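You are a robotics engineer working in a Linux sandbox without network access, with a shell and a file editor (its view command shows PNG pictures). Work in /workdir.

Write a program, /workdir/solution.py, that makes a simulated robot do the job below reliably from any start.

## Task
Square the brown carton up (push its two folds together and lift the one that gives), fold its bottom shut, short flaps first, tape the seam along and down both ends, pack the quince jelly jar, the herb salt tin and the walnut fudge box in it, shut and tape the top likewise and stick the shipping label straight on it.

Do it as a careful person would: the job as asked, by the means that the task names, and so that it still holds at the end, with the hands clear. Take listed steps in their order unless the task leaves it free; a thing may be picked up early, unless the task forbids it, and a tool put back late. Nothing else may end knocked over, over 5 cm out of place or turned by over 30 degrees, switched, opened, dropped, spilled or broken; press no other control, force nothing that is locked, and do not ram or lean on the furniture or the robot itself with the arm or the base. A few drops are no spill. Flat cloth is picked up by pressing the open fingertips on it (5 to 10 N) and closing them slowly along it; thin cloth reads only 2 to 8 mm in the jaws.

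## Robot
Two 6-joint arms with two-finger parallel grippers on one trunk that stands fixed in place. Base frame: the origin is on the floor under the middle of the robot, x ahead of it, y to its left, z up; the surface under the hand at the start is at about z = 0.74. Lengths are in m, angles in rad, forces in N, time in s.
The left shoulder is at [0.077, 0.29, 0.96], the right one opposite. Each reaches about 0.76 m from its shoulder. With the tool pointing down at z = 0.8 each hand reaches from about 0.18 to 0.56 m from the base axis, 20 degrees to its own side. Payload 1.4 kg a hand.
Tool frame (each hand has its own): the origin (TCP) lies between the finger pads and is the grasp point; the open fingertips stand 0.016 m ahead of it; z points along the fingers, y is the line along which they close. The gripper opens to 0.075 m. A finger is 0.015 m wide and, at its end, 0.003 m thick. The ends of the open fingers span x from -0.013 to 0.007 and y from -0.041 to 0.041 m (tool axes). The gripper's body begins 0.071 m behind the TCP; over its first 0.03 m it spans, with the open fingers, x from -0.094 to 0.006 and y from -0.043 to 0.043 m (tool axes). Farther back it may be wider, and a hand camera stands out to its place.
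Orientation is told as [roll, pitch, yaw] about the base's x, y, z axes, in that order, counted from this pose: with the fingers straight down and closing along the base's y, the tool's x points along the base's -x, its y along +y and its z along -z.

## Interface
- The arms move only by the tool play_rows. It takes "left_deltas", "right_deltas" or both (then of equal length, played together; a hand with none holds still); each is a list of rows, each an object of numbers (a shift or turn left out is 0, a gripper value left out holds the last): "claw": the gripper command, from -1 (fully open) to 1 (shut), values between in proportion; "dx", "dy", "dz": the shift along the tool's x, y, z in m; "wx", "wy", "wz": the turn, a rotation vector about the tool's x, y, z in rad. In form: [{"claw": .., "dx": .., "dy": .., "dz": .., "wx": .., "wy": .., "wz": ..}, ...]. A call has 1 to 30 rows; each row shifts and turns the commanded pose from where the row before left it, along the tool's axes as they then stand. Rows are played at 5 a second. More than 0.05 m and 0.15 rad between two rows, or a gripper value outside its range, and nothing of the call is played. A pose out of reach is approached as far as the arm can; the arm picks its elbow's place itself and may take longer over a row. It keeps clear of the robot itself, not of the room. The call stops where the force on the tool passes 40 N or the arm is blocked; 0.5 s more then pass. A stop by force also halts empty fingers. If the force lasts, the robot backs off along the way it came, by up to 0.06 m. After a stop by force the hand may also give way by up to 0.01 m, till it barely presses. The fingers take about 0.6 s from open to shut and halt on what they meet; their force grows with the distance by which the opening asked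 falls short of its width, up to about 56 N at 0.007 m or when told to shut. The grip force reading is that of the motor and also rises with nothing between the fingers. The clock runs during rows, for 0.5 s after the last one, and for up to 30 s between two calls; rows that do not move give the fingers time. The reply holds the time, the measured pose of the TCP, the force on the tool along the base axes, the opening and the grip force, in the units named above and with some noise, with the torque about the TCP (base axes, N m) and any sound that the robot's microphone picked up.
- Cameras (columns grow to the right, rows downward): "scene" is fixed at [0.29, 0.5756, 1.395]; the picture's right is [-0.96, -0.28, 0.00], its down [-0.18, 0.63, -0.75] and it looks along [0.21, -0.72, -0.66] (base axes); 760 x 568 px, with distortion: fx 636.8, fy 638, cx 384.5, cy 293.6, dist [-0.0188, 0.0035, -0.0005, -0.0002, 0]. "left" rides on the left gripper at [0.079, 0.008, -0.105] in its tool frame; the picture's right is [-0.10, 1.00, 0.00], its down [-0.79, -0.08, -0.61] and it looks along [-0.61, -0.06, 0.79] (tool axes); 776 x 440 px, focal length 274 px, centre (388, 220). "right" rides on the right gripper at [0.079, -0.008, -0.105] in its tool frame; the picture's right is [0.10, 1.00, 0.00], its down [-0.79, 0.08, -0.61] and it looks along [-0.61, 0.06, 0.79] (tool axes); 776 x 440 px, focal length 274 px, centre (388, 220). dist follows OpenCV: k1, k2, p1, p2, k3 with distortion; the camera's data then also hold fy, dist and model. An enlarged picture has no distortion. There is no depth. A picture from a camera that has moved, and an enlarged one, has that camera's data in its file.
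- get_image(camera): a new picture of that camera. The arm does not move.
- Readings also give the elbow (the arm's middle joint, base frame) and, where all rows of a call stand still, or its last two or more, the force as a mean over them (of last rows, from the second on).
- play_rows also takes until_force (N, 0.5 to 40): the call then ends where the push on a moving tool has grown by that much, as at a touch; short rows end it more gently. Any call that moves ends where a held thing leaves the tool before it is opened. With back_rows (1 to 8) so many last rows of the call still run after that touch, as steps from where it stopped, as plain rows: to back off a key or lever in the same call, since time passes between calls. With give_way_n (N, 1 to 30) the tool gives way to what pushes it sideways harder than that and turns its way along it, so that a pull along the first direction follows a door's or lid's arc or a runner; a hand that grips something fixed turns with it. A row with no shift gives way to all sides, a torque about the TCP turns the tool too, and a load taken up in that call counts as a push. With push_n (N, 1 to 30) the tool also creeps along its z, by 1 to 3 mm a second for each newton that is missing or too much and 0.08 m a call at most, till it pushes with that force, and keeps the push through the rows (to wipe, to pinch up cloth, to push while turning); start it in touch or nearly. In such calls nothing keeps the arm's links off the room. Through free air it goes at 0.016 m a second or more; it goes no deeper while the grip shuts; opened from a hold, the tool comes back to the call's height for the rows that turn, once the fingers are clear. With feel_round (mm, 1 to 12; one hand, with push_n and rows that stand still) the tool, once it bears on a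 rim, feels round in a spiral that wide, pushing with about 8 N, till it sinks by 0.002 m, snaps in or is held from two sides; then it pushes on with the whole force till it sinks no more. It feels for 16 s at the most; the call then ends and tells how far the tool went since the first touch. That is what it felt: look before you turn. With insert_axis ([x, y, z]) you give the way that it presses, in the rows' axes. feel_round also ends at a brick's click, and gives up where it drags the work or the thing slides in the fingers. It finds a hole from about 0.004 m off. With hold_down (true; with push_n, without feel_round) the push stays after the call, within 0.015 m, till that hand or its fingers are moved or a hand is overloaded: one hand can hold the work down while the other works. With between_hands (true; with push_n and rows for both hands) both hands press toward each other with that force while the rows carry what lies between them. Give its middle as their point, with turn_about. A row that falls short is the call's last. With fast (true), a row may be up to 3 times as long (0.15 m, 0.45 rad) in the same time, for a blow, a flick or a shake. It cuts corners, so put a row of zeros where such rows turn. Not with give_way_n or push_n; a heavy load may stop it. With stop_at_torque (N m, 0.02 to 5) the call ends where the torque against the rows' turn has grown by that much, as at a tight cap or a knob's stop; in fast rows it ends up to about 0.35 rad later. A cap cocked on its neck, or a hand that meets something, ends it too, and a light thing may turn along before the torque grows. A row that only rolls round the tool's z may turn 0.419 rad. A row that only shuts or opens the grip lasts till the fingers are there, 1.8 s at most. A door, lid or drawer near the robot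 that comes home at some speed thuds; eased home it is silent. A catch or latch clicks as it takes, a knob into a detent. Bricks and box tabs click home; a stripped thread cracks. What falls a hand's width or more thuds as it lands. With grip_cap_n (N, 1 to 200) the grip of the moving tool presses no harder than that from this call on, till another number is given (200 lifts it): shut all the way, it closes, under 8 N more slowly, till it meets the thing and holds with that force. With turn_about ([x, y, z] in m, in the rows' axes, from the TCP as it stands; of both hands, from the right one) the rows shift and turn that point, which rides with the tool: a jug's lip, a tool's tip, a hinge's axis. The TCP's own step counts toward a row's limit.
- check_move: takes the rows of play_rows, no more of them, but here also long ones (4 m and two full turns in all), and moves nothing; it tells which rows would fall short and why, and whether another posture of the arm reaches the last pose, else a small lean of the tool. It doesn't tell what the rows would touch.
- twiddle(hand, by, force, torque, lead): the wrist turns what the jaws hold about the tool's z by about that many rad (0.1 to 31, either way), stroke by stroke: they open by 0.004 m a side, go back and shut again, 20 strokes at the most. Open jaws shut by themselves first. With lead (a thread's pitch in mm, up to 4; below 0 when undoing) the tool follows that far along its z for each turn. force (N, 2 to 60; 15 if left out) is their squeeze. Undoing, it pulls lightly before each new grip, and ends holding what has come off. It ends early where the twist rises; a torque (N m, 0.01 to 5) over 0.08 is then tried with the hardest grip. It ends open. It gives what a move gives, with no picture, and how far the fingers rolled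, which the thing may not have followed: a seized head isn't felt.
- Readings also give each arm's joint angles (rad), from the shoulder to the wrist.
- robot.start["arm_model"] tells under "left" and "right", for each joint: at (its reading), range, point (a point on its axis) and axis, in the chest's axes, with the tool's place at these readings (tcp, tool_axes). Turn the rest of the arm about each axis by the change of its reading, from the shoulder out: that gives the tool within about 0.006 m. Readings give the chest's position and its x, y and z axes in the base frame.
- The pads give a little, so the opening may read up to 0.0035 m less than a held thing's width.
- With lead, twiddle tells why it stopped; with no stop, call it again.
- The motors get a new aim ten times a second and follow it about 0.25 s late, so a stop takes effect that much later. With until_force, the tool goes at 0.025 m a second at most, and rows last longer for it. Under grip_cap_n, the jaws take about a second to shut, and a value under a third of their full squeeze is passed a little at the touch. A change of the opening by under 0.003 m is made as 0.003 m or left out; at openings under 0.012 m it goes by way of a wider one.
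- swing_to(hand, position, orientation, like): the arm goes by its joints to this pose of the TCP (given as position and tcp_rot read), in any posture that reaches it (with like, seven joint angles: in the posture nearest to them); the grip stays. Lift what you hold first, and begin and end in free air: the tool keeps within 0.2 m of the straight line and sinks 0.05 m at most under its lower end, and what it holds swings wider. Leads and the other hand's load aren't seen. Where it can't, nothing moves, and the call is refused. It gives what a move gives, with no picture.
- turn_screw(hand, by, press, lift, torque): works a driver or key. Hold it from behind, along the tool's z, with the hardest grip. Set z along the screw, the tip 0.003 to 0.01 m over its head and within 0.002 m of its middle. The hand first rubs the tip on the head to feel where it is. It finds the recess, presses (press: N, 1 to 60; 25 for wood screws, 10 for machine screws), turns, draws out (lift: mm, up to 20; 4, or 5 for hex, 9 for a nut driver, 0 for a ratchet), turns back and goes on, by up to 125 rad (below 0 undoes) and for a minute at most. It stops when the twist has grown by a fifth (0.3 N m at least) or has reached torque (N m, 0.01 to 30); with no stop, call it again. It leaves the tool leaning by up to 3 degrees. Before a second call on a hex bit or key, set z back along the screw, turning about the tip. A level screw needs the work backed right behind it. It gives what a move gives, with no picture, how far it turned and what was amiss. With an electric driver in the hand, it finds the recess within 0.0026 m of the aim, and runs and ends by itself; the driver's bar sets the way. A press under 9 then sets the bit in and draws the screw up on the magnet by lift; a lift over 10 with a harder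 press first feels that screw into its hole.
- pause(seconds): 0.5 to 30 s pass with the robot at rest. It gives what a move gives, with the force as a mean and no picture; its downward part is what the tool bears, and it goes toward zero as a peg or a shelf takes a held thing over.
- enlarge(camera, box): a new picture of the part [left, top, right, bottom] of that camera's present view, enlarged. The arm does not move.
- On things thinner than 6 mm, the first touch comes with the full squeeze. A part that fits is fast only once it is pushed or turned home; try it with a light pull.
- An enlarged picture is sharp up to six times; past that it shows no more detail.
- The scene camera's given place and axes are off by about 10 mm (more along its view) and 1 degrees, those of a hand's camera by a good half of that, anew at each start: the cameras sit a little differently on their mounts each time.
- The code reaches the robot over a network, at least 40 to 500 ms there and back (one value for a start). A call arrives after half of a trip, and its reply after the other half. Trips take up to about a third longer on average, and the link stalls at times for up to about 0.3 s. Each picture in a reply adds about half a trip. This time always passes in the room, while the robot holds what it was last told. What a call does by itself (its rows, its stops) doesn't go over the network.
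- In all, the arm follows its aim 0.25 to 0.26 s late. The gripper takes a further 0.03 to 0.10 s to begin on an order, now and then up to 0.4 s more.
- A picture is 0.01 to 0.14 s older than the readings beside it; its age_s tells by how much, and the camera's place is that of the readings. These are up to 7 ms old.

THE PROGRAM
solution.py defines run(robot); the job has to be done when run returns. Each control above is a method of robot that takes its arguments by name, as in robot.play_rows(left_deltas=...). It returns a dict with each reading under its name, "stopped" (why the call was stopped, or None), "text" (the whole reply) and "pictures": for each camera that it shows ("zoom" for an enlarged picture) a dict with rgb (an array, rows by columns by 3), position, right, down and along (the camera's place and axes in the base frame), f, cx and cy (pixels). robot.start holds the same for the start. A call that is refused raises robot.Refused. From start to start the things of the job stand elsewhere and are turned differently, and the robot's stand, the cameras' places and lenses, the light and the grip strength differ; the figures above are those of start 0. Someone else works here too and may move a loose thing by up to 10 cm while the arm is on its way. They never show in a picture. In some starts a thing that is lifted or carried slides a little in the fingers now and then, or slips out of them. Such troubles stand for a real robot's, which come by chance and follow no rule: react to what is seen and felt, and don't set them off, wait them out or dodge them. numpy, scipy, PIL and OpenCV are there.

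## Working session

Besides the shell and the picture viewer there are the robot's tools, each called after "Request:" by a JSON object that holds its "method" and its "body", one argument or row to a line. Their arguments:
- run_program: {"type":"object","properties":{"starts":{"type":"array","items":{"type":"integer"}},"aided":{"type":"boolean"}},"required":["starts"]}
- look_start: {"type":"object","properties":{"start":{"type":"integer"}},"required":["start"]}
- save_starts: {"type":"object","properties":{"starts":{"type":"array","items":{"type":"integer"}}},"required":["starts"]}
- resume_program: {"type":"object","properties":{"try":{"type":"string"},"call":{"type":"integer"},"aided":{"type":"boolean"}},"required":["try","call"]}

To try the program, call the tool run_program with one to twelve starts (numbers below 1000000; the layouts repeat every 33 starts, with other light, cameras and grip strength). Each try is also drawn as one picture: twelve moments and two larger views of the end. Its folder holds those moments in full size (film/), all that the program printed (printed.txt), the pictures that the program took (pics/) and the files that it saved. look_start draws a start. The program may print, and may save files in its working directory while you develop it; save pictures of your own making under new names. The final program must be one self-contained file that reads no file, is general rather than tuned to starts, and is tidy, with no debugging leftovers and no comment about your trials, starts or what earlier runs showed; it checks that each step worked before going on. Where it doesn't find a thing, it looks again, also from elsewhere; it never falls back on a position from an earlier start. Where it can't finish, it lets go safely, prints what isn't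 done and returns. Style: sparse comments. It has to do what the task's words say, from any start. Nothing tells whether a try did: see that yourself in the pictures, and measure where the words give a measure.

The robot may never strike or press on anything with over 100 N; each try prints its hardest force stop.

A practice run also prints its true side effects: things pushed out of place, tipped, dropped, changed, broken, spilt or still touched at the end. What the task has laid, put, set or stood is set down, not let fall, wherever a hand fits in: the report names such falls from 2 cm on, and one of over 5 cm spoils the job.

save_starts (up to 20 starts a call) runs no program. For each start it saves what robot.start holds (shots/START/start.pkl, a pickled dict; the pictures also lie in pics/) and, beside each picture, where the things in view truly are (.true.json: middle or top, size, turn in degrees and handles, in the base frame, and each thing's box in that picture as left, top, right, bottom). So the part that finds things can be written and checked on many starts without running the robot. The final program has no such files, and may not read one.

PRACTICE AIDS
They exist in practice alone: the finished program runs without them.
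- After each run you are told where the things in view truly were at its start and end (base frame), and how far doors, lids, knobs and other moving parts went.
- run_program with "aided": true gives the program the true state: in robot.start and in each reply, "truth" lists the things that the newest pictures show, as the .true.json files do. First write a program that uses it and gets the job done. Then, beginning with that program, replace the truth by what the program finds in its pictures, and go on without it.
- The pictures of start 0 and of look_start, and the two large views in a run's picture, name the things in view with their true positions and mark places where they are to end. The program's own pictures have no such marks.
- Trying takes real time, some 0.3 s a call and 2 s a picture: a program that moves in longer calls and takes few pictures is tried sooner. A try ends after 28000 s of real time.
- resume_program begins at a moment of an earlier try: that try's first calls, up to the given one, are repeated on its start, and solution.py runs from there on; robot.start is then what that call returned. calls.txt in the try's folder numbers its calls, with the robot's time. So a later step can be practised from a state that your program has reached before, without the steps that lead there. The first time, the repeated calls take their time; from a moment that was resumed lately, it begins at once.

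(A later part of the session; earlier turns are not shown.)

```bash
cd /workdir; cat src/h_carton.py
```

```text
# ---------------------------------------------------------------- squaring up and moving the carton

SPOT = {False: (0.439, -0.176, rad(135)), True: (0.485, -0.203, rad(133))}
TURNED = (0.425, -0.18, rad(112))
PAD = np.array([.003, -OPEN / 2, .011])
EDGE = EY * (CREASE['front'] + FLAP)
SPLAY = rad(-18)
MOVABLE = ('carton', 'gun', *GOODS)


def beyond_tips(width):
    points = hand_points(width)
    return points[points[:, 2] < -0.012]


def touch_options(point, R, *turns):
    options, cost = variants(R, *turns)
    return pose(options, -options @ point), cost


def on_fold(angle, out=0.0, up=0.0):
    """Where a pad lies on the right wall, next to the fold that gives, in the carton's frame."""
    lean = rad(np.interp(angle, [50, 100], [40, 22]))
    W = Carton(np.eye(4), rad(angle)).wall('right')[0]
    point = apply(W, [np.interp(angle, [15, 50], [.1415, .1285]), -.072, -CARD]) + [out, 0, up]
    return pose(axes([-np.sin(lean), 0, -np.cos(lean)], -EY), point)


def on_strip(y, z):
    return shift([.022, y, z])


def plan_opening(rig, C):
    """How the left hand pins the lower flap and the right one lifts the fold, and the merit of that."""
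    solids = rig.solids(without=MOVABLE)
    pins, cost = touch_options(TIP, axes([.4, .62, -1], -EX), (EX, 7), ([0, .85, .53], 30), (EZ, 12))
    strip, push = C @ on_strip(-.117, .004), C[:3, :3] @ [0, 2, -8]
    k, merit = rig['left'].best_of(pins, [(strip, solids, push), (C @ on_strip(-.145, .03), solids)], beyond_tips(0), cost)
    if merit < 0.1:
        return None, None, merit
    solids.update(rig['left'].solids(strip @ pins[k], 0, push))
    pads, cost = touch_options(PAD, np.eye(3), (EY, 55), (EZ, 14), (EX, 7))
    stages = [(C @ on_fold(*p), solids) for p in ((2, .01, .035), (2, .014), (18,), (50,), (48, .02, .04), (103,))]
    j, other = rig['right'].best_of(pads, stages, beyond_tips(OPEN), cost)
    return pins[k], pads[j], min(merit, other)


def plan_slide(rig, C, D):
    """The two hands' poses against the flat carton's folds, in its frame, and their merit."""
    holds, merit = {}, 1
    for hand, x, ways in (('left', -.111, [axes([.35, 0, -1], -EX)]),
                          ('right', .256, [axes(-EZ, EX), axes([.5, 0, -1], -EY)])):
        options, cost = touch_options(TIP, ways, (EY, 15), (EX, 45), (EZ, 20))
        stages = [(T @ shift([x + SIDE[hand] * .008, 0, up]), rig.solids(without=MOVABLE, flat=Carton(T, FLAT).solids()))
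                  for T, up in ((C, .04), (C, 0), (D, 0))]
        k, own = rig[hand].best_of(options, stages, beyond_tips(0), cost, 0.015)
        holds[hand], merit = shift([x, 0, .002]) @ options[k], min(merit, own)
    return holds, merit


def flat_goal(rig):
    """The nearest place for the flat carton at which it can be opened and stood up."""
    C = rig.carton.frame
    x, y, turn = grid(np.arange(-2, 5) * .025, np.arange(-4, 2) * .03, rad([-20, -10, 0, 10, 20]))
    costs = np.hypot(np.hypot(x, y), turn * 0.25) * 3
    rim = shell([-.11, -.127, .005], [.255, .127, .005], .03)
    best = (0.1, None)
    for k in np.argsort(costs):
        D = shift([x[k], y[k], 0]) @ C @ shift(EX * .07) @ pose(rz(turn[k])) @ shift(-EX * .07)
        worth = 0.6 if costs[k] else 1
        if best[0] >= min(worth - costs[k], 0.35):
            break
        if costs[k] and (rig.on_table(apply(D, [[.022, -.14, 0], [.26, -.072, 0]])).min() < 0.005 or
                         rig.room(apply(D, rim), MOVABLE).min() < 0.02):
            continue
        merit = plan_opening(rig, D)[2]
        if merit > best[0]:
            merit = min(merit, plan_standing(rig, Carton(D, rad(45)))[0], plan_slide(rig, C, D)[1] if costs[k] else 1)
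        best = max(best, (min(merit, worth) - costs[k], D), key=lambda pair: pair[0])
    need(best[1] is not None, 'the flat carton lies out of reach')
    return best[1]


def slide_flat(rig, D):
    C = rig.carton.frame
    holds, merit = plan_slide(rig, C, D)
    need(merit > 0.1, 'the flat carton cannot be slid')

    def both(T, out=0.0, up=0.0):
        return {hand: T @ shift([SIDE[hand] * out, 0, up]) @ holds[hand] for hand in HANDS}

    def squeeze(T, force, down):
        return {hand: T[:3, :3] @ [-SIDE[hand] * force, 0, -down] for hand in HANDS}

    rig.travel(**both(C, .01, .04), jaws=dict.fromkeys(HANDS, 0))
    C = rig.confirm(0.015).frame
    rig.settle(*HANDS)
    rig.expect(Carton(D, FLAT))
    rig.move(**both(C, .01), step=.015, pushes=squeeze(C, 0, 1.5))
    rig.move(**both(C), step=.005, pushes=squeeze(C, 3.5, 1.5))
    rig.move(**both(D), step=.01, turn=.03, pushes=squeeze(D, 3.5, 1.5))
    rig.move(**both(D, .01), step=.01, pushes=squeeze(D, 0, 0))
    rig.move(**both(D, .01, .05))
    rig.review()


def pin_flap(rig, C, pin):
    """Sets the left fingertips on the strip of the lower flap that the upper one leaves bare."""
    y = -.124
    for _ in range(6):
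        rig.move(left=C @ on_strip(y - .008, .02) @ pin, pushes={'left': 0 * EZ}, step=.015)
        rig.move(left=C @ on_strip(y, .004) @ pin, step=.005)
        rig.press(left=C[:3, :3] @ [0, .7, -3])
        miss = short_of_flap(rig.view('left'), C, apply(rig['left'].now(), FINGER_ENDS.mean(0))) - 0.0042
        rig.debug(f'pin {y:.4f} {miss:.4f}')
        if abs(miss) < 0.0016:
            break
        y += np.clip(miss, -.01, .01)
    need(abs(miss) < 0.0016, 'the lower flap cannot be pinned')
    rig.press(left=C[:3, :3] @ [0, 2, -8])


def open_up(rig):
    """Pins the lower flap, pushes the right fold toward the left one and lifts it till the walls give."""
    c = rig.carton
    pin, pad, merit = plan_opening(rig, c.frame)
    need(merit > 0.1, 'the flat carton lies out of reach')
    rig['right'].point = PAD
    rig.travel(left=c.frame @ on_strip(-.145, .035) @ pin, right=c.frame @ on_fold(2, .01, .035) @ pad,
               jaws={'left': 0, 'right': OPEN})
    C = rig.confirm(0.015).frame
    pin_flap(rig, C, pin)
    rig.expect(Carton(C, rad(45)), Carton(C, FLAT), Carton(C, rad(22)))
    rig.move(right=C @ on_fold(2, .016, .015) @ pad, step=.01)
    rig.settle('right')
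    rig.move(right=C @ on_fold(2, .014) @ pad, step=.01, pushes={'right': -EZ * 2.5})
    rig.move(right=C @ on_fold(2, .002) @ pad, step=.005, pushes={'right': C[:3, :3] @ [-3.5, -.4, -2]})
    rig.debug('touch')
    rig.move(right=[C @ on_fold(t) @ pad for t in np.linspace(3, 20, 12)], step=.008, turn=.1,
             pushes={'right': C[:3, :3] @ [-4, -.4, 1]})
    rig.debug('20')
    rig.move(right=[C @ on_fold(t) @ pad for t in np.linspace(22, 103, 48)], step=.02, turn=.1,
             pushes={'right': C[:3, :3] @ [-1.5, -.4, 0]})
    rig.debug('opened')
    rig.move(right=[C @ on_fold(*p) @ pad for p in (*((t, .004) for t in np.linspace(95, 48, 7)), (48, .02, .05))],
             step=.025, pushes={'right': 0 * EZ})
    rig.debug('eased')
    rig.press(left=0 * EZ)
    rig.move(left=C @ on_strip(-.155, .04) @ pin)
    rig.debug('unpinned')
    rig['right'].point = TIP
    rig.believe(rig.outcomes[0])
    rig.travel(left=REST['left'])
    rig.review()


def slanted(slant, side):
    """The tool's axes with the jaws astride a flap, coming in over its free edge at a slant."""
    z = np.c_[np.sin(rad(slant)), -np.cos(rad(slant)), 0 * slant]
    y = side[:, None] * EZ
    return np.stack([np.cross(y, z), y, z], -1)


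def pinches(slants, places, depth):
    """Ways to take a flap by its faces, in the flap's frame, with the slant and the place of each."""
    slant, place, side = grid(slants, places, (-1, 1))
    tips = np.c_[place, 0 * place + FLAP - depth, 0 * place]
    return pose(slanted(slant, side), tips) @ shift(-TIP), slant, place


def pinched(rig, *hands):
    need(min(rig[hand].width for hand in hands) > 0.0008, 'a flap is not between the fingers')


def tilted(E, degrees):
    """The carton's frame when it is tilted about the far edge of its lowest flap, which lies at E."""
    return E @ pose(rx(-rad(degrees))) @ shift(-EDGE)


def astride(F, degrees, aside):
    """A flap's frame, tipped outward about its free edge and shifted to its outer side."""
    return F @ shift(EY * FLAP) @ pose(rx(-rad(degrees))) @ shift([0, -FLAP, -aside])


def rising(c, lift, askew):
    """The states of the half-open carton on its way from lying to standing at the work spot."""
    goal = standing(*np.add(SPOT[False], [0, 0, rad(askew)]), c.angle)
    first, last = c.frame @ shift(EDGE), goal.frame @ shift(EDGE) @ pose(rx(np.pi / 2))
    way = [(0, 34, 0), (.05, 38, .6), (.25, 45, 1), (.5, 52, 1), (.75, 62, 1), (1, 72, .5), (1, 72, 0), (1, 90, 0)]
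    return [c.but(tilted(raised(between(first, last, t), up * lift), tilt), flaps={BACK: SPLAY if up else SPLAY / 2})
            for t, tilt, up in way]


def before_flap(c, pitch):
    return shift(EZ * .015 - c.frame[:3, 1] * .035) @ astride(c.flap(*BACK), pitch, .022)


def plan_standing(rig, c, askews=(0,)):
    """The merit of the right hand's best hold on the upper long flap, that hold, its pitch, and the carton's way."""
    holds, slant, place = pinches(range(-56, 57, 8), (-.06, -.03, 0, .03, .06), 0.035)
    around, best = rig.solids(without=MOVABLE), (-9, None, None, None)
    for askew, lift, pitch in zip(*grid(askews, (.03, .06, .09), (40, 52))):
        way, extra = rising(c, lift, askew), lift + 0.005 * (pitch + askew) - 0.23
        stages = [(T, {**around, **s.solids([BACK])})
                  for T, s in ((before_flap(c, pitch), c), *((s.flap(*BACK), s) for s in way))]
        k, merit = rig['right'].best_of(holds, stages, hand_points(.02), abs(place) * 2 + abs(slant) * .002)
        merit = min(merit, rig.room(np.vstack([s.points() for s in way]), MOVABLE).min() / 0.025)
        best = max(best, (merit - extra, holds[k], pitch, way), key=lambda plan: plan[0])
        if merit > 0.7:
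            break
    return best


def stand_up(rig):
    """The right hand takes the half-open carton by its upper long flap and stands it bottom up."""
    c = rig.carton
    merit, H, pitch, way = plan_standing(rig, c, (0, 20, 40))
    need(merit > -0.1, 'the right hand finds no way to stand the carton up')
    A = astride(c.flap(*BACK), pitch, .022) @ H
    rig.travel(right=before_flap(c, pitch) @ H, jaws={'right': OPEN})
    rig.confirm()
    rig.expect(way[-1], c)
    rig.move(right=A, step=.015)
    skews = np.linspace(pitch, 0, 7)
    widths = 0.035 * np.sin(rad(skews)) + 0.004
    path = [astride(c.but(tilted(c.frame @ shift(EDGE), .7 * (pitch - skew))).flap(*BACK, -rad(.3 * (pitch - skew))),
                    skew, (width - 0.004) / 2) @ H for skew, width in zip(skews, widths)]
    rig.play({'right': [between(A, path[0], .5), path[0], path[0], *path, path[-1], path[-1]]},
             {'right': [widths[0] + .004] * 3 + [*widths[1:-1], 0]})
    pinched(rig, 'right')
    poses = [s.flap(*BACK) @ H for s in way]
    for part in (poses[1:6], poses[6:]):
        rig.move(right=part, step=.022)
    rig.debug('stood')
    rig.grip('right', 0.05, 3)
    rig.move(right=raised(poses[-1], 0.012) @ shift(-EZ * 0.06))
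    rig.review()


def square_up(rig, most=152):
    """Both hands take a long flap and push the two sharp folds together, past square, so that it stays square."""
    c, flaps = rig.carton, {'right': BACK, 'left': FRONT}
    holds, slant, place = pinches(range(-48, 49, 8), (-.06, -.03, 0, .03, .06), 0.035)

    def sheared(angle, up=0.006):
        s = standing(*SPOT[False], rad(angle))
        return s.but(raised(s.frame, up), flaps=dict.fromkeys(flaps.values(), SPLAY))

    states = [c.but(raised(c.frame, 0.006), flaps=dict.fromkeys(flaps.values(), SPLAY)), sheared(95), sheared(most)]
    H = {}
    for hand, flap in flaps.items():
        stages = [(s.flap(*flap) @ shift(EY * out), {**rig.solids(carton=s.solids([flap])),
                                                     **(rig['right'].solids(s.flap(*BACK) @ H['right'], .02) if H else {})})
                  for s, out in ((states[0], .04), *((s, 0) for s in states))]
        H[hand] = holds[rig[hand].select('square the carton', holds, stages, hand_points(.02),
                                         abs(place) * 2 + abs(slant) * .002)]

    def both(states):
        return {hand: [s.flap(*flap) @ H[hand] for s in states] for hand, flap in flaps.items()}

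    A = {hand: astride(c.flap(*flap), np.degrees(c.flaps.get(flap, 0) - SPLAY), 0) @ H[hand] for hand, flap in flaps.items()}
    rig.travel(**{hand: T @ shift(-EZ * .055) for hand, T in A.items()}, jaws=dict.fromkeys(HANDS, .06))
    rig.confirm(0.012)
    rig.expect(standing(*SPOT[False], rad(88)).folded(-6, -6))
    rig.move(**A, step=.02)
    rig.together(both([states[0].but(c.frame)]), jaws=dict.fromkeys(HANDS, 0))
    rig.press(2, left=0 * EZ)
    pinched(rig, *HANDS)
    rig.together(both([states[0], *map(sheared, np.linspace(np.degrees(c.angle) + 10, most, 11))]), .02)
    rig.call('pause', seconds=4)
    rig.debug('sheared')
    rig.together(both([*map(sheared, np.linspace(most, 88, 6)), sheared(88, 0)]), .02)
    rig.play({hand: [rig[hand].aim] * 3 for hand in HANDS}, dict.fromkeys(HANDS, .05))
    rig.move(**{hand: raised(rig[hand].aim, .012) @ shift(-EZ * .075) for hand in HANDS})
    rig.review()


def turn_over(rig):
    """Two fingertips lift the carton by its ends and roll it toward its heavy, shut side."""
    c, lid = rig.carton, rig.carton.lid()
    first = lid[2, 2] > 0.5
    pivot = apply(lid, [0, 0, -.079])
    start, end = planar(*pivot[:2], heading(lid[:3, 0]), pivot[2]), planar(*TURNED, .821)
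    top = .9 if first else .865
    way = [(0, pivot[2], 0, 0), (.15, (pivot[2] + top) / 2 + .005, 10, 10), (.5, top, 36, 36), (1, top - .01, 65, 65),
           (1, end[2, 3], 65, 90)]
    frames = [between(start, end, t) for t, *_ in way]
    frames = [raised(P, z - P[2, 3]) for P, (_, z, *_) in zip(frames, way)]
    H = {}
    for hand in HANDS:
        inward = EX * SIDE[hand]
        F = shift(-inward * (LONG / 2 + CARD))
        stages = [(start @ shift(-inward * .02) @ F, rig.solids())]
        for P, (*_, turn, roll) in zip(frames, way):
            T = P @ pose(rx(rad(turn))) @ F
            body = c.but(P @ pose(rx(rad(roll))) @ inv(start) @ c.frame).solids()
            stages.append((T, rig.solids(carton=body), P[:3, :3] @ inward * 7))
        H[hand] = F @ rig[hand].choose('turn the carton over', stages,
                                       lambda R: 0.3 * np.abs(np.arccos(R[..., 2] @ inward) - rad(55)))

    def both(P, turn, out=0.0):
        return {hand: P @ pose(rx(rad(turn)), -EX * SIDE[hand] * out) @ H[hand] for hand in HANDS}

    def squeeze(P, force, up=0.0):
        return {hand: P[:3, 0] * SIDE[hand] * force + EZ * up for hand in HANDS}

    rig.travel(**both(start, 0, .02), jaws=dict.fromkeys(HANDS, 0))
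    rig.confirm()
    on_side, shut = (c.but(end @ pose(rx(rad(roll))) @ inv(start) @ c.frame) for roll in (90 * first, 0))
    rig.expect(standing(*TURNED, upright=True), on_side.resting(), shut.resting())
    rig.move(**both(start, 0, .004), step=.01)
    rig.settle(*HANDS)
    rig.move(**both(start, 0), step=.005, pushes=squeeze(start, 7))
    for P, (*_, turn, roll) in zip(frames[1:], way[1:]):
        rig.together(both(P, turn), .015, .09, pushes=squeeze(P, 7, .6 * (roll < 90)))
        rig.debug(f'turn {roll}')
    rig.press(**squeeze(end, 0))
    rig.move(**both(end, 65, .03), step=.012)
    rig.things['carton'] = {**rig.outcomes[0].solids(), 'side': box(end, [-.11, -.11, -.1], [.11, .11, .075])}
    rig.travel(**REST)
    rig.review()


def turned_over(rig):
    """Whether the carton stands upright. Its outline is the same either way up, so the tape has to tell."""
    c = rig.carton
    if abs(c.frame[2, 1]) > 0.7:
        place = (*c.middle()[:2], heading(c.frame[:3, 0]), c.angle)
        bottom_up = standing(*place).folded(90, 90, 90)
        cover = tape_cover(rig.views, bottom_up.lid(), np.arange(-.08, .081, .01))
        if np.isfinite(cover) and c.upright() == (cover > 0.5):
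            rig.believe(bottom_up if cover > 0.5 else standing(*place, True))
    return rig.carton.upright()


def at_spot(c):
    x, y, yaw = SPOT[c.upright()]
    return np.linalg.norm(c.middle()[:2] - [x, y]) < 0.014 and abs(wrap(heading(c.frame[:3, 0]) - yaw)) < rad(4.5)


def shift_carton(rig):
    """The right hand slides the open carton to the work spot by an upright flap."""
    c = rig.carton
    goal = c.but(standing(*SPOT[c.upright()], c.angle, c.upright()).frame)
    holds, slant, place = pinches(range(-48, 49, 8), (-.04, -.02, 0, .02, .04), .03)
    rig.travel(left=REST['left'])
    stages = [(raised(s.flap(*BACK), up), rig.solids('right', carton=s.solids([BACK])))
              for s in (c, goal) for up in (0, .04)]
    cost = abs(slant) * .003 + abs(place) * 3
    H = holds[rig['right'].select('slide the carton', holds, stages, hand_points(.04), cost)]
    A, B = c.flap(*BACK) @ H, goal.flap(*BACK) @ H
    rig.travel(right=raised(A, 0.045), jaws={'right': 0.05})
    rig.confirm(0.012)
    rig.expect(goal)
    rig.move(right=A, step=0.02)
    rig.settle('right')
    rig.grip('right', [.03, .015, .005, 0], 5)
    pinched(rig, 'right')
    rig.move(right=[raised(between(A, B, t), 0.003) for t in (.2, .8)] + [B], step=0.015, turn=0.07)
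    rig.settle('right')
    rig.grip('right', 0.04, 4)
    rig.move(right=raised(B, 0.045))
    rig.review()
```

```bash
cd /workdir; cat src/m_job.py dev/lab.py
```

```text
# ---------------------------------------------------------------- the job

VISITS = (('right', [.3, .8, -.8]), ('left', [.3, -.8, -.7]), ('right', [.6, .2, -1]))


class Job(Rig):
    """The arms, and what is known of the things on the table."""

    def __init__(self, robot):
        super().__init__(robot)
        self.places, self.carton, self.outcomes, self.views = {}, None, (), []
        self.table = self.width = self.home = self.label = None

    def survey(self):
        views, angles, scenes = look_around(self)
        flat = calibrate(self, views, angles)
        self.believe(Carton(planar(*flat), FLAT))
        parts = flat_carton(flat)
        for name, middle in (('gun', (.42, -.48)), *((name, (.47, .1)) for name in (*GOODS, 'label'))):
            x = find(views[::2], name, middle, 0.28)[0]
            x = fit(views, appearance(name), x, (.01, .01, .1), (.005, .003))[0]
            self.note(name, planar(*x))
            parts += appearance(name)(x)
        self.scene_fix = align_scene(scenes, parts, self.carton.middle())
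        self.table, self.width, self.things['others'] = map_table(views, self.things, self.carton.middle()[:2])

    def on_table(self, P):
        """How far the points lie inside the table's edges."""
        x, y, _ = np.moveaxis(apply(inv(self.table), P), -1, 0)
        return np.minimum(x, np.minimum(y, self.width - y))

    def room(self, P, without=()):
        """How far the points lie from all things."""
        return np.min([distance(solid, P) for name, solid in self.solids(None, without).items() if name != 'table'], 0)

    def believe(self, carton):
        self.carton, self.things['carton'] = carton, carton.solids()

    def note(self, name, T):
        if name == 'label' and T[0, 0] < 0:
            T = T @ pose(rz(np.pi))
        self.places[name], self.things[name] = T, solids_of(name, T)

    def glance(self, around):
        """Views of the points from the scene camera, and from each hand that happens to have them in sight."""
        views = [self.view('scene', around)]
        for hand, arm in self.arms.items():
            Y = apply(inv(arm.now() @ arm.mount @ arm.lens), around)
            if (np.abs(Y[:, :2]) < Y[:, 2:] * [1.3, .75]).all(1).mean() > 0.3:
                views.append(self.view(hand))
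        return views

    def visit(self, hand, target, direction, distance):
        """A view of the target from a free hand, which then goes back; none if it cannot get there."""
        back = self[hand].aim
        if self[hand].push.any() or len(self[hand].load):
            return []
        try:
            self.travel(**{hand: view_pose(self, hand, target, direction, distance)})
        except Failed:
            return []
        view = self.view(hand)
        self.travel(**{hand: back})
        return [view]

    def see(self, name, hand, closely=False):
        """Finds a loose thing again, first where it was, then all round and from other sides."""
        T = self.places[name]
        x, middle = np.r_[T[:2, 3], heading(T[:3, 0])], T[:3, 3] + EZ * 0.04
        views = self.visit(hand, middle, [.4, 0, -1], 0.22) if closely else [self.view(hand)]
        found, share = fit(views, appearance(name), x, (.02, .02, .2 if SYMMETRY[name] else 1e-6))[:2]
        for radius, side in ((.12, None), (.15, 0), (.25, .5), (.25, -.5)):
            if share > 0.5:
                break
            views += [self.view('scene', middle + shell([-radius] * 3, [radius] * 3, 1))] if side is None else \
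                self.visit(hand, middle, [.4, side, -1], 0.36)
            found, share = find(views, name, x[:2], radius)
        need(share > 0.35, f'the {name} is not to be seen')
        self.note(name, planar(*found[:2], x[2] + (wrap(found[2] - x[2], SYMMETRY[name]) if SYMMETRY[name] else 0)))
        return self.places[name]

    def see_carton(self, *guesses):
        """Finds the carton in one of the guessed states; looks from other sides as long as it is in doubt."""
        P, middle = guesses[0].points(), guesses[0].middle()
        self.views = views = self.glance(middle + (P - middle) * 1.7)
        for hand, direction in (*VISITS, (None, None)):
            fits = [fit_carton(views, c, 0) for c in guesses]
            if len(fits) > 1 or fits[0][1] < 0.48:
                fits += [fit_carton(views, c, 0.13) for c in guesses]
            carton, share, error = max(fits, key=lambda found: found[1])
            self.debug_fit(views, guesses, 0, carton, share, error)
            if share > 0.4:
                self.believe(carton)
            if not hand or (share > 0.42 and error < 0.0035):
                break
            views += self.visit(hand, carton.middle() if share > 0.4 else middle, direction, 0.36)
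        need(share > 0.4, 'the carton is not to be seen as it should stand')
        return carton

    def expect(self, *outcomes):
        """Notes how the carton may come out of what the hands are about to do."""
        self.outcomes = outcomes

    def review(self):
        """Looks how the carton has come out."""
        self.believe(self.outcomes[0])
        self.see_carton(*self.outcomes)

    def confirm(self, within=0.008):
        """Makes sure that the carton is still where the hands were sent."""
        before = self.carton.frame
        need((np.array(gap(self.see_carton(self.carton).frame, before)) < [within, 0.08]).all(), 'the carton has moved')
        return self.carton


def let_be(rig):
    """Sets down what is held, lets go of the carton and draws the hands back."""
    rig.things['carton'] = {(k, name): solid for k, c in enumerate([rig.carton, *rig.outcomes])
                            for name, solid in c.solids().items()}
    for hand, arm in rig.arms.items():
        if arm.lost_load():
            name, H = arm.held
            G = arm.now() @ inv(H)
            rig.note(name, planar(*G[:2, 3], heading(G[:3, 0])))
            arm.carry()
    for hand in sorted(HANDS, key=lambda hand: rig[hand].held is not None):
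        arm = rig[hand]
        with suppress(Failed):
            rig.press(**{hand: 0 * EZ})
            if not arm.held:
                let_go(rig, hand, min(OPEN, arm.width + 0.025 * (arm.jaws < 0.001 < arm.width)))
            rig.move(**{hand: raised(arm.aim, .05) if arm.held else raised(arm.aim, .01) @ shift(-EZ * .05)}, step=.02)
        with suppress(Failed):
            if arm.held:
                put_down(rig, hand, rig.places[arm.held[0]])
            rig.travel(**{hand: REST[hand]})


def persist(rig, action, done=None, tries=3):
    """Repeats an action till its aim is seen to be reached, or it runs through; a hitch means a fresh start."""
    reason = 'it does not come out as it should'
    for _ in range(tries):
        if done and done(rig.carton):
            return
        try:
            rig.expect()
            action(rig)
            if not done:
                return
        except Failed as hitch:
            reason = str(hitch)
            rig.debug('HITCH ' + reason)
            let_be(rig)
            rig.see_carton(rig.carton, *rig.outcomes)
    need(done and done(rig.carton), reason)


def lay_flat_open(rig):
    flat = flat_goal(rig)
    sliding = sum(gap(flat, rig.carton.frame)) > 0.001
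    make_room(rig, flat, sliding)
    if sliding:
        slide_flat(rig, flat)
    open_up(rig)


def square(rig):
    def next_step(rig):
        c = rig.carton
        if abs(c.frame[2, 1]) > 0.7:
            square_up(rig)
        elif c.angle > rad(33):
            stand_up(rig)
            rig.mark('stood')
        else:
            lay_flat_open(rig)
            rig.mark('half')

    persist(rig, next_step, lambda c: abs(c.frame[2, 1]) > 0.7 and rad(85) < c.angle < rad(99), 12)


def straighten(rig):
    """Brings the carton to the work spot, or as near to it as it will go."""
    with suppress(Failed):
        persist(rig, shift_carton, at_spot)


def shut(rig):
    def bent(*flaps):
        return lambda c: min(c.flaps.get(flap, 0) for flap in flaps) > rad(30 if len(flaps) == 1 else 60)

    straighten(rig)
    persist(rig, fold_short_flaps, bent(*SHORTS))
    rig.mark('short%d' % rig.carton.upright())
    straighten(rig)
    persist(rig, bend_front_flap, bent(FRONT))
    persist(rig, bend_back_flap, bent(BACK))


def seal(rig):
    try:
        persist(rig, tape)
    except Failed:
        if not (min(rig.carton.flaps.get(flap, 0) for flap in (FRONT, BACK)) > rad(85) and taped(rig)):
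            raise


def pack(rig):
    straighten(rig)
    for name in STOWAGE:
        persist(rig, lambda rig: stow(rig, name), lambda c: name not in rig.places, 4)


def label(rig):
    persist(rig, stick_label)
    check_label(rig)


def finish(rig):
    persist(rig, return_gun, lambda c: (np.array(gap(rig.places['gun'], rig.home)) < [0.03, 0.3]).all())
    rig.travel(**REST)


STEPS = [('look round', lambda rig: rig.survey()),
         ('lay the tape gun ready', lambda rig: persist(rig, stage_gun)),
         ('square the carton up', square),
         ('fold the bottom shut', shut),
         ('tape the bottom', seal),
         ('turn the carton over', lambda rig: persist(rig, turn_over, lambda c: turned_over(rig), 5)),
         ('pack the goods', pack),
         ('fold the top shut', shut),
         ('tape the top', seal),
         ('stick the label on', label),
         ('put the tape gun back', finish)]


def run(robot):
    rig = Job(robot)
    for k, (_, step) in enumerate(STEPS):
        try:
            step(rig)
        except Exception as trouble:
            left = [name for name, _ in STEPS[k:]]
            with suppress(Exception):
                let_be(rig)
                finish(rig)
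                left.pop()
            print(f'Stopped, since {trouble}. Not done: {", ".join(left) or "nothing"}.')
            return
    print('The carton is packed, taped and labelled.')
"""Development harness: loads src/*.py, adds truth-based looking, marks and prints."""
import os, sys, glob, pickle, time
for _f in sorted(glob.glob('/workdir/src/[a-z]_*.py')): exec(compile(open(_f).read(), _f, 'exec'))
np.set_printoptions(precision=3, suppress=True, linewidth=220)
DRY = bool(os.environ.get('DRY')); deg = np.degrees
def mm(v): return np.round(np.asarray(v)*1000).astype(int)
def true_carton(things):
    """Carton from one picture's truth."""
    t = {x['name'].replace('brown carton ', ''): x for x in things}
    w = [v['now'] if 'back' not in k else 180-v['now'] for k, v in t.items() if k.endswith('wall')]
    if not w: return None
    c = Carton(np.eye(4), rad(w[0])); P = []; Q = []; A = []; B = []
    for k, v in t.items():
        s = k.split()
        if k == 'brown carton': P.append(EZ*CARD/2); Q.append(v['centre'])
        elif s[-1] == 'wall':
            W, L = c.wall(s[0]); P.append(apply(W, [L/2, 0, -CARD/2])); Q.append(v['centre']); A.append(-EY); B.append(v['axis'])
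        elif s[-1] == 'flap':
            F = c.flap(s[0], s[1], 0); P.append(F[:3, 3]); Q.append(v['pivot']); A.append(F[:3, 0]); B.append(v['axis']); c.flaps[s[0], s[1]] = rad(v['now'])
    P, Q = np.array(P), np.array(Q); R = Rotation.align_vectors(np.r_[Q-Q.mean(0), np.array(B)*.07], np.r_[P-P.mean(0), np.array(A)*.07])[0].as_matrix()
    c.frame = pose(R, Q.mean(0)-R@P.mean(0)); return c
def describe(c):
    R = c.frame[:3, :3]
    return (f"mid={mm(c.middle())} x={R[:,0].round(2)} y={R[:,1].round(2)} wall={deg(c.angle):.1f} " +
            ' '.join(f'{k[0][0]}{k[1][0]}={deg(a):.0f}' for k, a in sorted(c.flaps.items(), key=lambda a: a[0][::-1]) if abs(a) > .03))
def why(arm, H, stages, P, grace=0.):
    for F, S, *f in stages:
        q, m = arm.solve(F@H); lean = leaning(arm.hand, q, f[0])-q if f else 0.; d = {k: arm.clearance(q[None], P, {k: v}, grace, .03, lean)[0] for k, v in S.items()}; k = min(d, key=d.get)
        print(f'     p={mm((F@H)[:3,3])} z={(F@H)[:3,2].round(2)} q={q.round(2)} m={m:.2f} {k} {d[k]*1000:.0f}')
def canon(c, packed=None):
    """True carton relabelled so that its upper end is 'bottom' and x points to the left."""
    if abs(c.frame[2,1])<.7: return c
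    M=c.middle(); R=c.frame[:3,:3]; fl=dict(c.flaps); ang=c.angle; sw={'front':'back','back':'front','left':'right','right':'left','top':'bottom','bottom':'top'}
    if R[2,1]>0: R=R@rx(np.pi); ang=np.pi-ang; fl={(sw[n] if n in('front','back') else n,sw[e]):a for (n,e),a in fl.items()}
    if R[1,0]<0: R=R@ry(np.pi); fl={(sw[n],e):a for (n,e),a in fl.items()}
    n=Carton(pose(R),ang,fl); return n.but(shift(M-n.middle())@n.frame)

NAMES={'box':'walnut fudge box','jar':'quince jelly jar','tin':'herb salt tin','gun':'red tape gun','label':'shipping label'}
OPT=dict(cheat=True,debug=True,quiet=False,roller=1)
def _getstate(v): return {k:x for k,x in v.__dict__.items() if k!='colour'}
def _setstate(v,d):
    v.__dict__.update(d); red,green,blue=np.log(cv2.GaussianBlur(v.rgb.astype(np.float32),(0,0),.6)+4).transpose(2,0,1)
    v.colour=np.dstack([red-green,green-blue,(red+green+blue)/3]); v.colour[~v.free]=np.nan
View.__getstate__=_getstate; View.__setstate__=_setstate
def caller(k=2): return sys._getframe(k).f_code.co_name
def cdiff(c,t):
    d=logr(c.frame[:3,:3]@t.frame[:3,:3].T); fl=[f'{k[0][0]}{k[1][0]}{deg(c.flaps.get(k,0)-a):+.0f}' for k,a in t.flaps.items() if abs(c.flaps.get(k,0)-a)>.1]
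    e=(c.middle()-t.middle())*1000; bad=np.linalg.norm(e)>6 or np.linalg.norm(d)>.06 or abs(c.angle-t.angle)>.08
    return f"err={e.round(1)} rot={deg(d).round(1)} wall{deg(c.angle-t.angle):+.1f} {' '.join(fl)}",bad
class Lab(Job):
    def __init__(s, robot):
        s.n=0; s.t=0; s.truth={}; s.tc=None; s.M=np.eye(4); s.fits=[]; s.take(robot.start); Job.__init__(s,robot)
    def take(s,r):
        if r.get('truth') and not DRY:
            for t in r['truth']: s.truth[t['name']]=t
            s.tc=true_carton(r['truth']) or s.tc
    def true(s): return canon(s.tc.but(s.M@s.tc.frame))
    def true_place(s,name):
        t=s.truth[NAMES[name]]; return s.M@planar(*t['centre'][:2],rad(t['yaw']+90*(name=='label')))
    def call(s,name,**k):
        r=Job.call(s,name,**k); s.n+=1; s.take(r)
        if name=='play_rows' and not DRY:
            with open('joints.pkl','ab') as f:
                for h,a in s.arms.items():
                    if h+'_deltas' in k: q=ik(h,a.read)[0]; pickle.dump(dict(n=s.n,hand=h,cmd=ik(h,a.command)[0],read=q,aim=a.angles(a.aim),at=a.joints(),give=a.give(q,a.push),lag=a.lag,push=a.push,weight=a.weight,rows=len(k[h+'_deltas']),F=r[h+'_force'],who=caller(4)+'.'+caller(3)),f)
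        if any('out of reach' in k for k in r): print('  SHORT',s.n,caller(4),caller(5),[k for k in r if 'out of reach' in k][0][:150])
        if 'left_position' in r:
            s.r=r; s.t=r['time']; extra=[l for l in r['text'].split('\n') if l.strip() and not l.startswith(('time','left_','right_','chest','left joints','right joints','stops so far'))]
            if extra: print('  TEXT',s.n,' / '.join(extra)[:200])
        return r
    def play(s,paths,jaws=None,pushes=None,**o):
        if DRY:
            out={}
            for h,p in paths.items():
                a=s[h]; q=a.angles(np.array(p[::2]+p[-1:])); P=np.vstack([hand_points(np.ravel((jaws or {}).get(h,a.jaws))[-1]),a.load])
                push=np.reshape((pushes or {}).get(h,a.push),(-1,3))[-1]; lean=np.zeros(q.shape); lean[-1]=a.give(q[-1],push)
                for k,v in s.solids(None if len(paths)==2 else h,['carton']).items():
                    if k not in('table','load') and (d:=a.clearance(q,P[:len(P)-len(a.load)*k.startswith('told')],{k:v},lean=lean).min())<.003 and not (k.split()[0] in NAMES and k.split()[0]==getattr(s,'cur',0)): out[h[0]+':'+k]=int(d*1000)
            if len(paths)==2:
                d=min(s['right'].clearance(s['right'].angles(paths['right'][min(i,len(paths['right'])-1)])[None],s['right'].points(),s['left'].solids(paths['left'][min(i,len(paths['left'])-1)],s['left'].jaws))[0] for i in range(0,max(map(len,paths.values())),2))
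                if d<.005: out['arms']=int(d*1000)
            f=sys._getframe(1)
            while f.f_code.co_name in('move','press','grip','settle','together','play'): f=f.f_back
            if out: print('  CLOSE',f.f_code.co_name,f.f_lineno,out)
        Job.play(s,paths,jaws,pushes,**o)
        if DRY:
            for h,w in (jaws or {}).items():
                if np.ravel(w)[-1]==0:
                    f=sys._getframe(1); W=.002
                    while f:
                        if f.f_code.co_name=='pick_up': W=GRIPS[f.f_locals['name']][0]
                        f=f.f_back
                    s[h].width=s.robot.w[h]=W
    def survey(s):
        if not DRY:
            Job.survey(s); print('  found',*[f"{k} {mm((s.places[k]-s.true_place(k))[:2,3])}" for k in NAMES if NAMES[k] in s.truth],'table',mm(s.table[:2,3]),deg(heading(s.table[:3,0])).round(),s.width,len(s.things['others'])); return
        L=pickle.load(open('/workdir/dev/layouts.pkl','rb'))[s.robot.n]; s.believe(Carton(L['carton'],FLAT)); s.table,s.width,s.things['others']=L['table']
        for k in NAMES: s.note(k,L[k])
        R=np.random.default_rng(s.robot.n+100*int(os.environ.get('SEED',0)))
        for h in HANDS:
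            if os.environ.get('SEED'):
                o=rad(np.clip(R.normal(size=6)*[.3,.3,.4,4,1.8,3.3],-7.5,7.5)); s[h].adjust(o,shift(fk(h,PLAIN)[:3,3]-fk(h,PLAIN+o)[:3,3]+R.normal(size=3)*.003))
            s.robot.T[h]=s[h].read=ASIDE[h]; s[h].aim=s[h].tool(s[h].joints()); s[h].sync()
        if os.environ.get('SEED'): print('off',*[deg(s[h].offsets[3:5]).round().astype(int) for h in HANDS])
    def debug_cal(s,x,a,b):
        t=s.truth['brown carton']; s.M=planar(*x[-3:])@inv(planar(*t['centre'][:2],rad(t['yaw'])))
        print(f'  cal {np.median(abs(a)):.2f} {np.median(abs(b)):.2f}',*[f'{deg(y[:6]).round(1)} {mm(y[12:17])}' for y in np.split(x[:-3],2)],'flat',mm(x[-3:-1]),deg(x[-1]).round(),'off',mm(x[-3:-1]-t['centre'][:2]),(deg(x[-1])-t['yaw']).round(1))
    def see(s,name,hand,**k):
        s.cur=name
        if DRY:
            if k: s.visit(hand,s.places[name][:3,3]+EZ*.04,[.4,0,-1],.22)
            return s.places[name]
        s.truth.pop(NAMES[name],None); before=s.places[name]; s.seen=[]
        try: G=Job.see(s,name,hand,**k)
        finally: pickle.dump((s.seen,name,before,s.true_place(name) if NAMES[name] in s.truth else None),open(f'see_{s.n:03}.pkl','wb'))
        if NAMES[name] in s.truth:
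            T=s.true_place(name); print(f'[{s.n} {s.t:.0f}s] {caller()} {name} at',mm(G[:2,3]),'moved',mm((G-before)[:2,3]),'err',((G-T)[:2,3]*1000).round(1),deg(wrap(heading(G[:3,0])-heading(T[:3,0]),SYMMETRY[name] or 1e-9)).round(1),'tilt',s.truth[NAMES[name]].get('tilt'),len(s.seen))
        return G
    def view(s,*a,**k):
        if DRY: return None
        v=Job.view(s,*a,**k); s.seen=getattr(s,'seen',[])[-7:]+[v]; return v
    def debug_fit(s,views,guesses,radius,c,share,error):
        s.fits.append(f"{''.join(v.camera[0] for v in views)}:{share:.2f}/{error*1000:.1f}"); s.last=(views,guesses,radius)
    def see_carton(s,*guesses,**k):
        if DRY: s.believe(guesses[0]); return s.carton
        who=caller(3) if caller() in('review','confirm') else caller(); who+='?'*(caller()=='confirm')
        s.fits=[]
        try: c=Job.see_carton(s,*guesses,**k)
        except Failed:
            if not OPT['cheat']: raise
            c=guesses[0]
        finally: pickle.dump((*s.last,s.true()),open(f'fit_{s.n:03}.pkl','wb'))
        t=s.true(); text,bad=cdiff(c,t); print(f'[{s.n} {s.t:.0f}s]',who,describe(t),'|',text,*s.fits,'BAD'*int(bad))
        if bad and OPT['cheat']:
            g=min(guesses,key=lambda g:gap(g.frame,t.frame)[1]+abs(g.angle-t.angle)); s.believe(g.but(t.frame,t.angle if g.angle!=FLAT else None,{k:a for k,a in t.flaps.items() if g.flaps.get(k)!=np.pi/2}))
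        return s.carton
    def debug(s,tag):
        if tag.startswith('HITCH'): print(f'[{s.n} {s.t:.0f}s]',tag); assert not DRY,tag
        if DRY or not OPT['debug']: return
        s.call('get_image',camera='scene'); c=s.true(); F=c.lid() if abs(c.frame[2,1])>.7 else c.frame
        print(f'[{s.n} {s.t:.0f}s] ({tag})',describe(c),*[f"{h[0]}:{mm(apply(inv(F)@s[h].now(),s[h].point))} e={mm(F[:3,:3].T@(apply(s[h].now(),s[h].point)-apply(s[h].aim,s[h].point)))}" for h in HANDS])
    def debug_roller(s,lid,H,place,along,up):
        if DRY or not OPT['roller']: return
        R=s['right']; G=R.now()@inv(H); r=s.r; t=''
        if OPT['roller']>1:
            s.truth.pop(NAMES['gun'],None); s.call('get_image',camera='scene'); g=s.truth.get(NAMES['gun'])
            if g:
                L=s.true().lid(); c,h=apply(s.M,g['centre']),apply(s.M,g['handles'][0]); Q=Rotation.align_vectors([h-c,G[:3,2]],[[-.094,-.017,0],EZ],[np.inf,1])[0].as_matrix()
                t=f"true {mm(apply(inv(L),c+Q@(ROLLER-[0,0,.029])))} slip {deg(logr(G[:3,:3].T@Q)).round(0)} tilt {g['tilt']} lid {mm((inv(lid)@L)[:3,3])}"
        print(f"   {s.n} {np.array([*place,along,up])} at {mm(apply(inv(lid)@G,ROLLER))} w {R.width*1000:.1f} F {(lid[:3,:3].T@r['right_force']).round(0)}",t)
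    def debug_tape(s,views,F,lengths):
        print('  tape',''.join(v.camera[0] for v in views),tape_cover(views,F,lengths)); pickle.dump((views,F,lengths,s.true()),open(f'tape_{s.n:03}_{len(lengths)}_{lengths[0]*1000:.0f}.pkl','wb'))
    def debug_label(s,views,L,x,share,errors):
        t=s.truth.get(NAMES['label']); print('  label',''.join(v.camera[0] for v in views),(x*[1000,1000,57,1000,57,57]).round(1),f'{share:.2f}',(errors[:3]*[1000,1000,57]).round(1),'true',mm(apply(s.M,t['centre'])-L[:3,3]),deg(wrap(rad(t['yaw']+90)+heading(s.M[:3,0])-heading(L[:3,0]),np.pi)).round(1),t['tilt'])
        pickle.dump((views,L),open(f'label_{s.n:03}.pkl','wb'))
    def mark(s,name):
        if not DRY: pickle.dump({k:v for k,v in s.__dict__.items() if k not in('robot','seen','last','r')},open(f'mark_{name}.pkl','wb')); print('MARK',name,'call',s.n)
def describe(c):
    R=c.frame[:3,:3]
    return (f"{mm(c.middle())} yaw={deg(heading(R[:,0])):.0f} up={R[2,1]:.2f} wall={deg(c.angle):.1f} "+' '.join(f'{k[0][0]}{k[1][0]}={deg(a):.0f}' for k,a in sorted(c.flaps.items(),key=lambda a:a[0][::-1]) if abs(a)>.05 and not(k[1]=='top' and abs(a-1.57)<.1)))
_best_of=Limb.best_of
def best_of(arm,options,*a,**k):
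    i,m=_best_of(arm,options,*a,**k); f=sys._getframe(1)
    if (f.f_code.co_name=='select' or (f.f_code.co_name=='choose' and f.f_locals['spread'] is None)) and m<(.45 if OPT["quiet"] else .5):
        T=a[0][0][0]@(options[i] if np.ndim(options)==3 else options[0,i]); print(f"  low {arm.hand[0]} {f.f_locals['what']}: m={m:.2f} z={T[:3,2].round(2)}")
        if m<OPT.get('why',.2) and np.ndim(options)==3 and not OPT['quiet']: why(arm,options[i],a[0],a[1],a[4] if len(a)>4 else 0.)
    return i,m
Limb.best_of=best_of
if DRY: short_of_flap=lambda *a:.005
def start(robot,steps,mark=None):
    if not DRY: sys.stdout=open('log.txt','w',buffering=1)
    if mark:
        g=Lab.__new__(Lab); g.__dict__.update(pickle.load(open(f'/workdir/runs/{mark}.pkl','rb'))); g.robot=robot
        if DRY: robot.T={h:g[h].command for h in HANDS}; robot.w={h:g[h].width for h in HANDS}
    else: g=Lab(robot)
    for k in steps:
        try:
            g.expect()
            if callable(k): k(g)
            else: STEPS[k][1](g); g.mark(f's{k}')
        except Failed as e:
            print('FAILED',k,e)
            if DRY and not OPT['quiet']: raise
            break
    return g
if DRY:
    taped=lambda rig: [rig.travel(**{h:view_pose(rig,h,apply(rig.carton.lid(),[w*.1085,0,-.025]),-w*rig.carton.lid()[:3,0]-.7*EZ,.26)}) or rig.travel(**{h:b}) for h,w,b in (('right',-1,rig['right'].aim),('left',1,rig['left'].aim))]
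    see_label=lambda rig,L,loose:(np.eye(4),1)
    Arm.realign=lambda s:None
    _now=Arm.now; Arm.now=lambda s: s.aim if hasattr(s,'aim') else _now(s)
def torques(g,F):
    for h in HANDS:
        a=g[h]; qc=ik(h,a.command)[0]; qr=ik(h,a.read)[0]; R=F[:3,:3].T
        print(f'     {h[0]} cmd-read',mm(qc-qr),'ff',mm(a.give(qr,a.push)),'lag',a.lag.round(1),'miss',mm(a.angles(a.aim)-a.joints()),'F',(R@g.r[h+'_force']).round(0))
```

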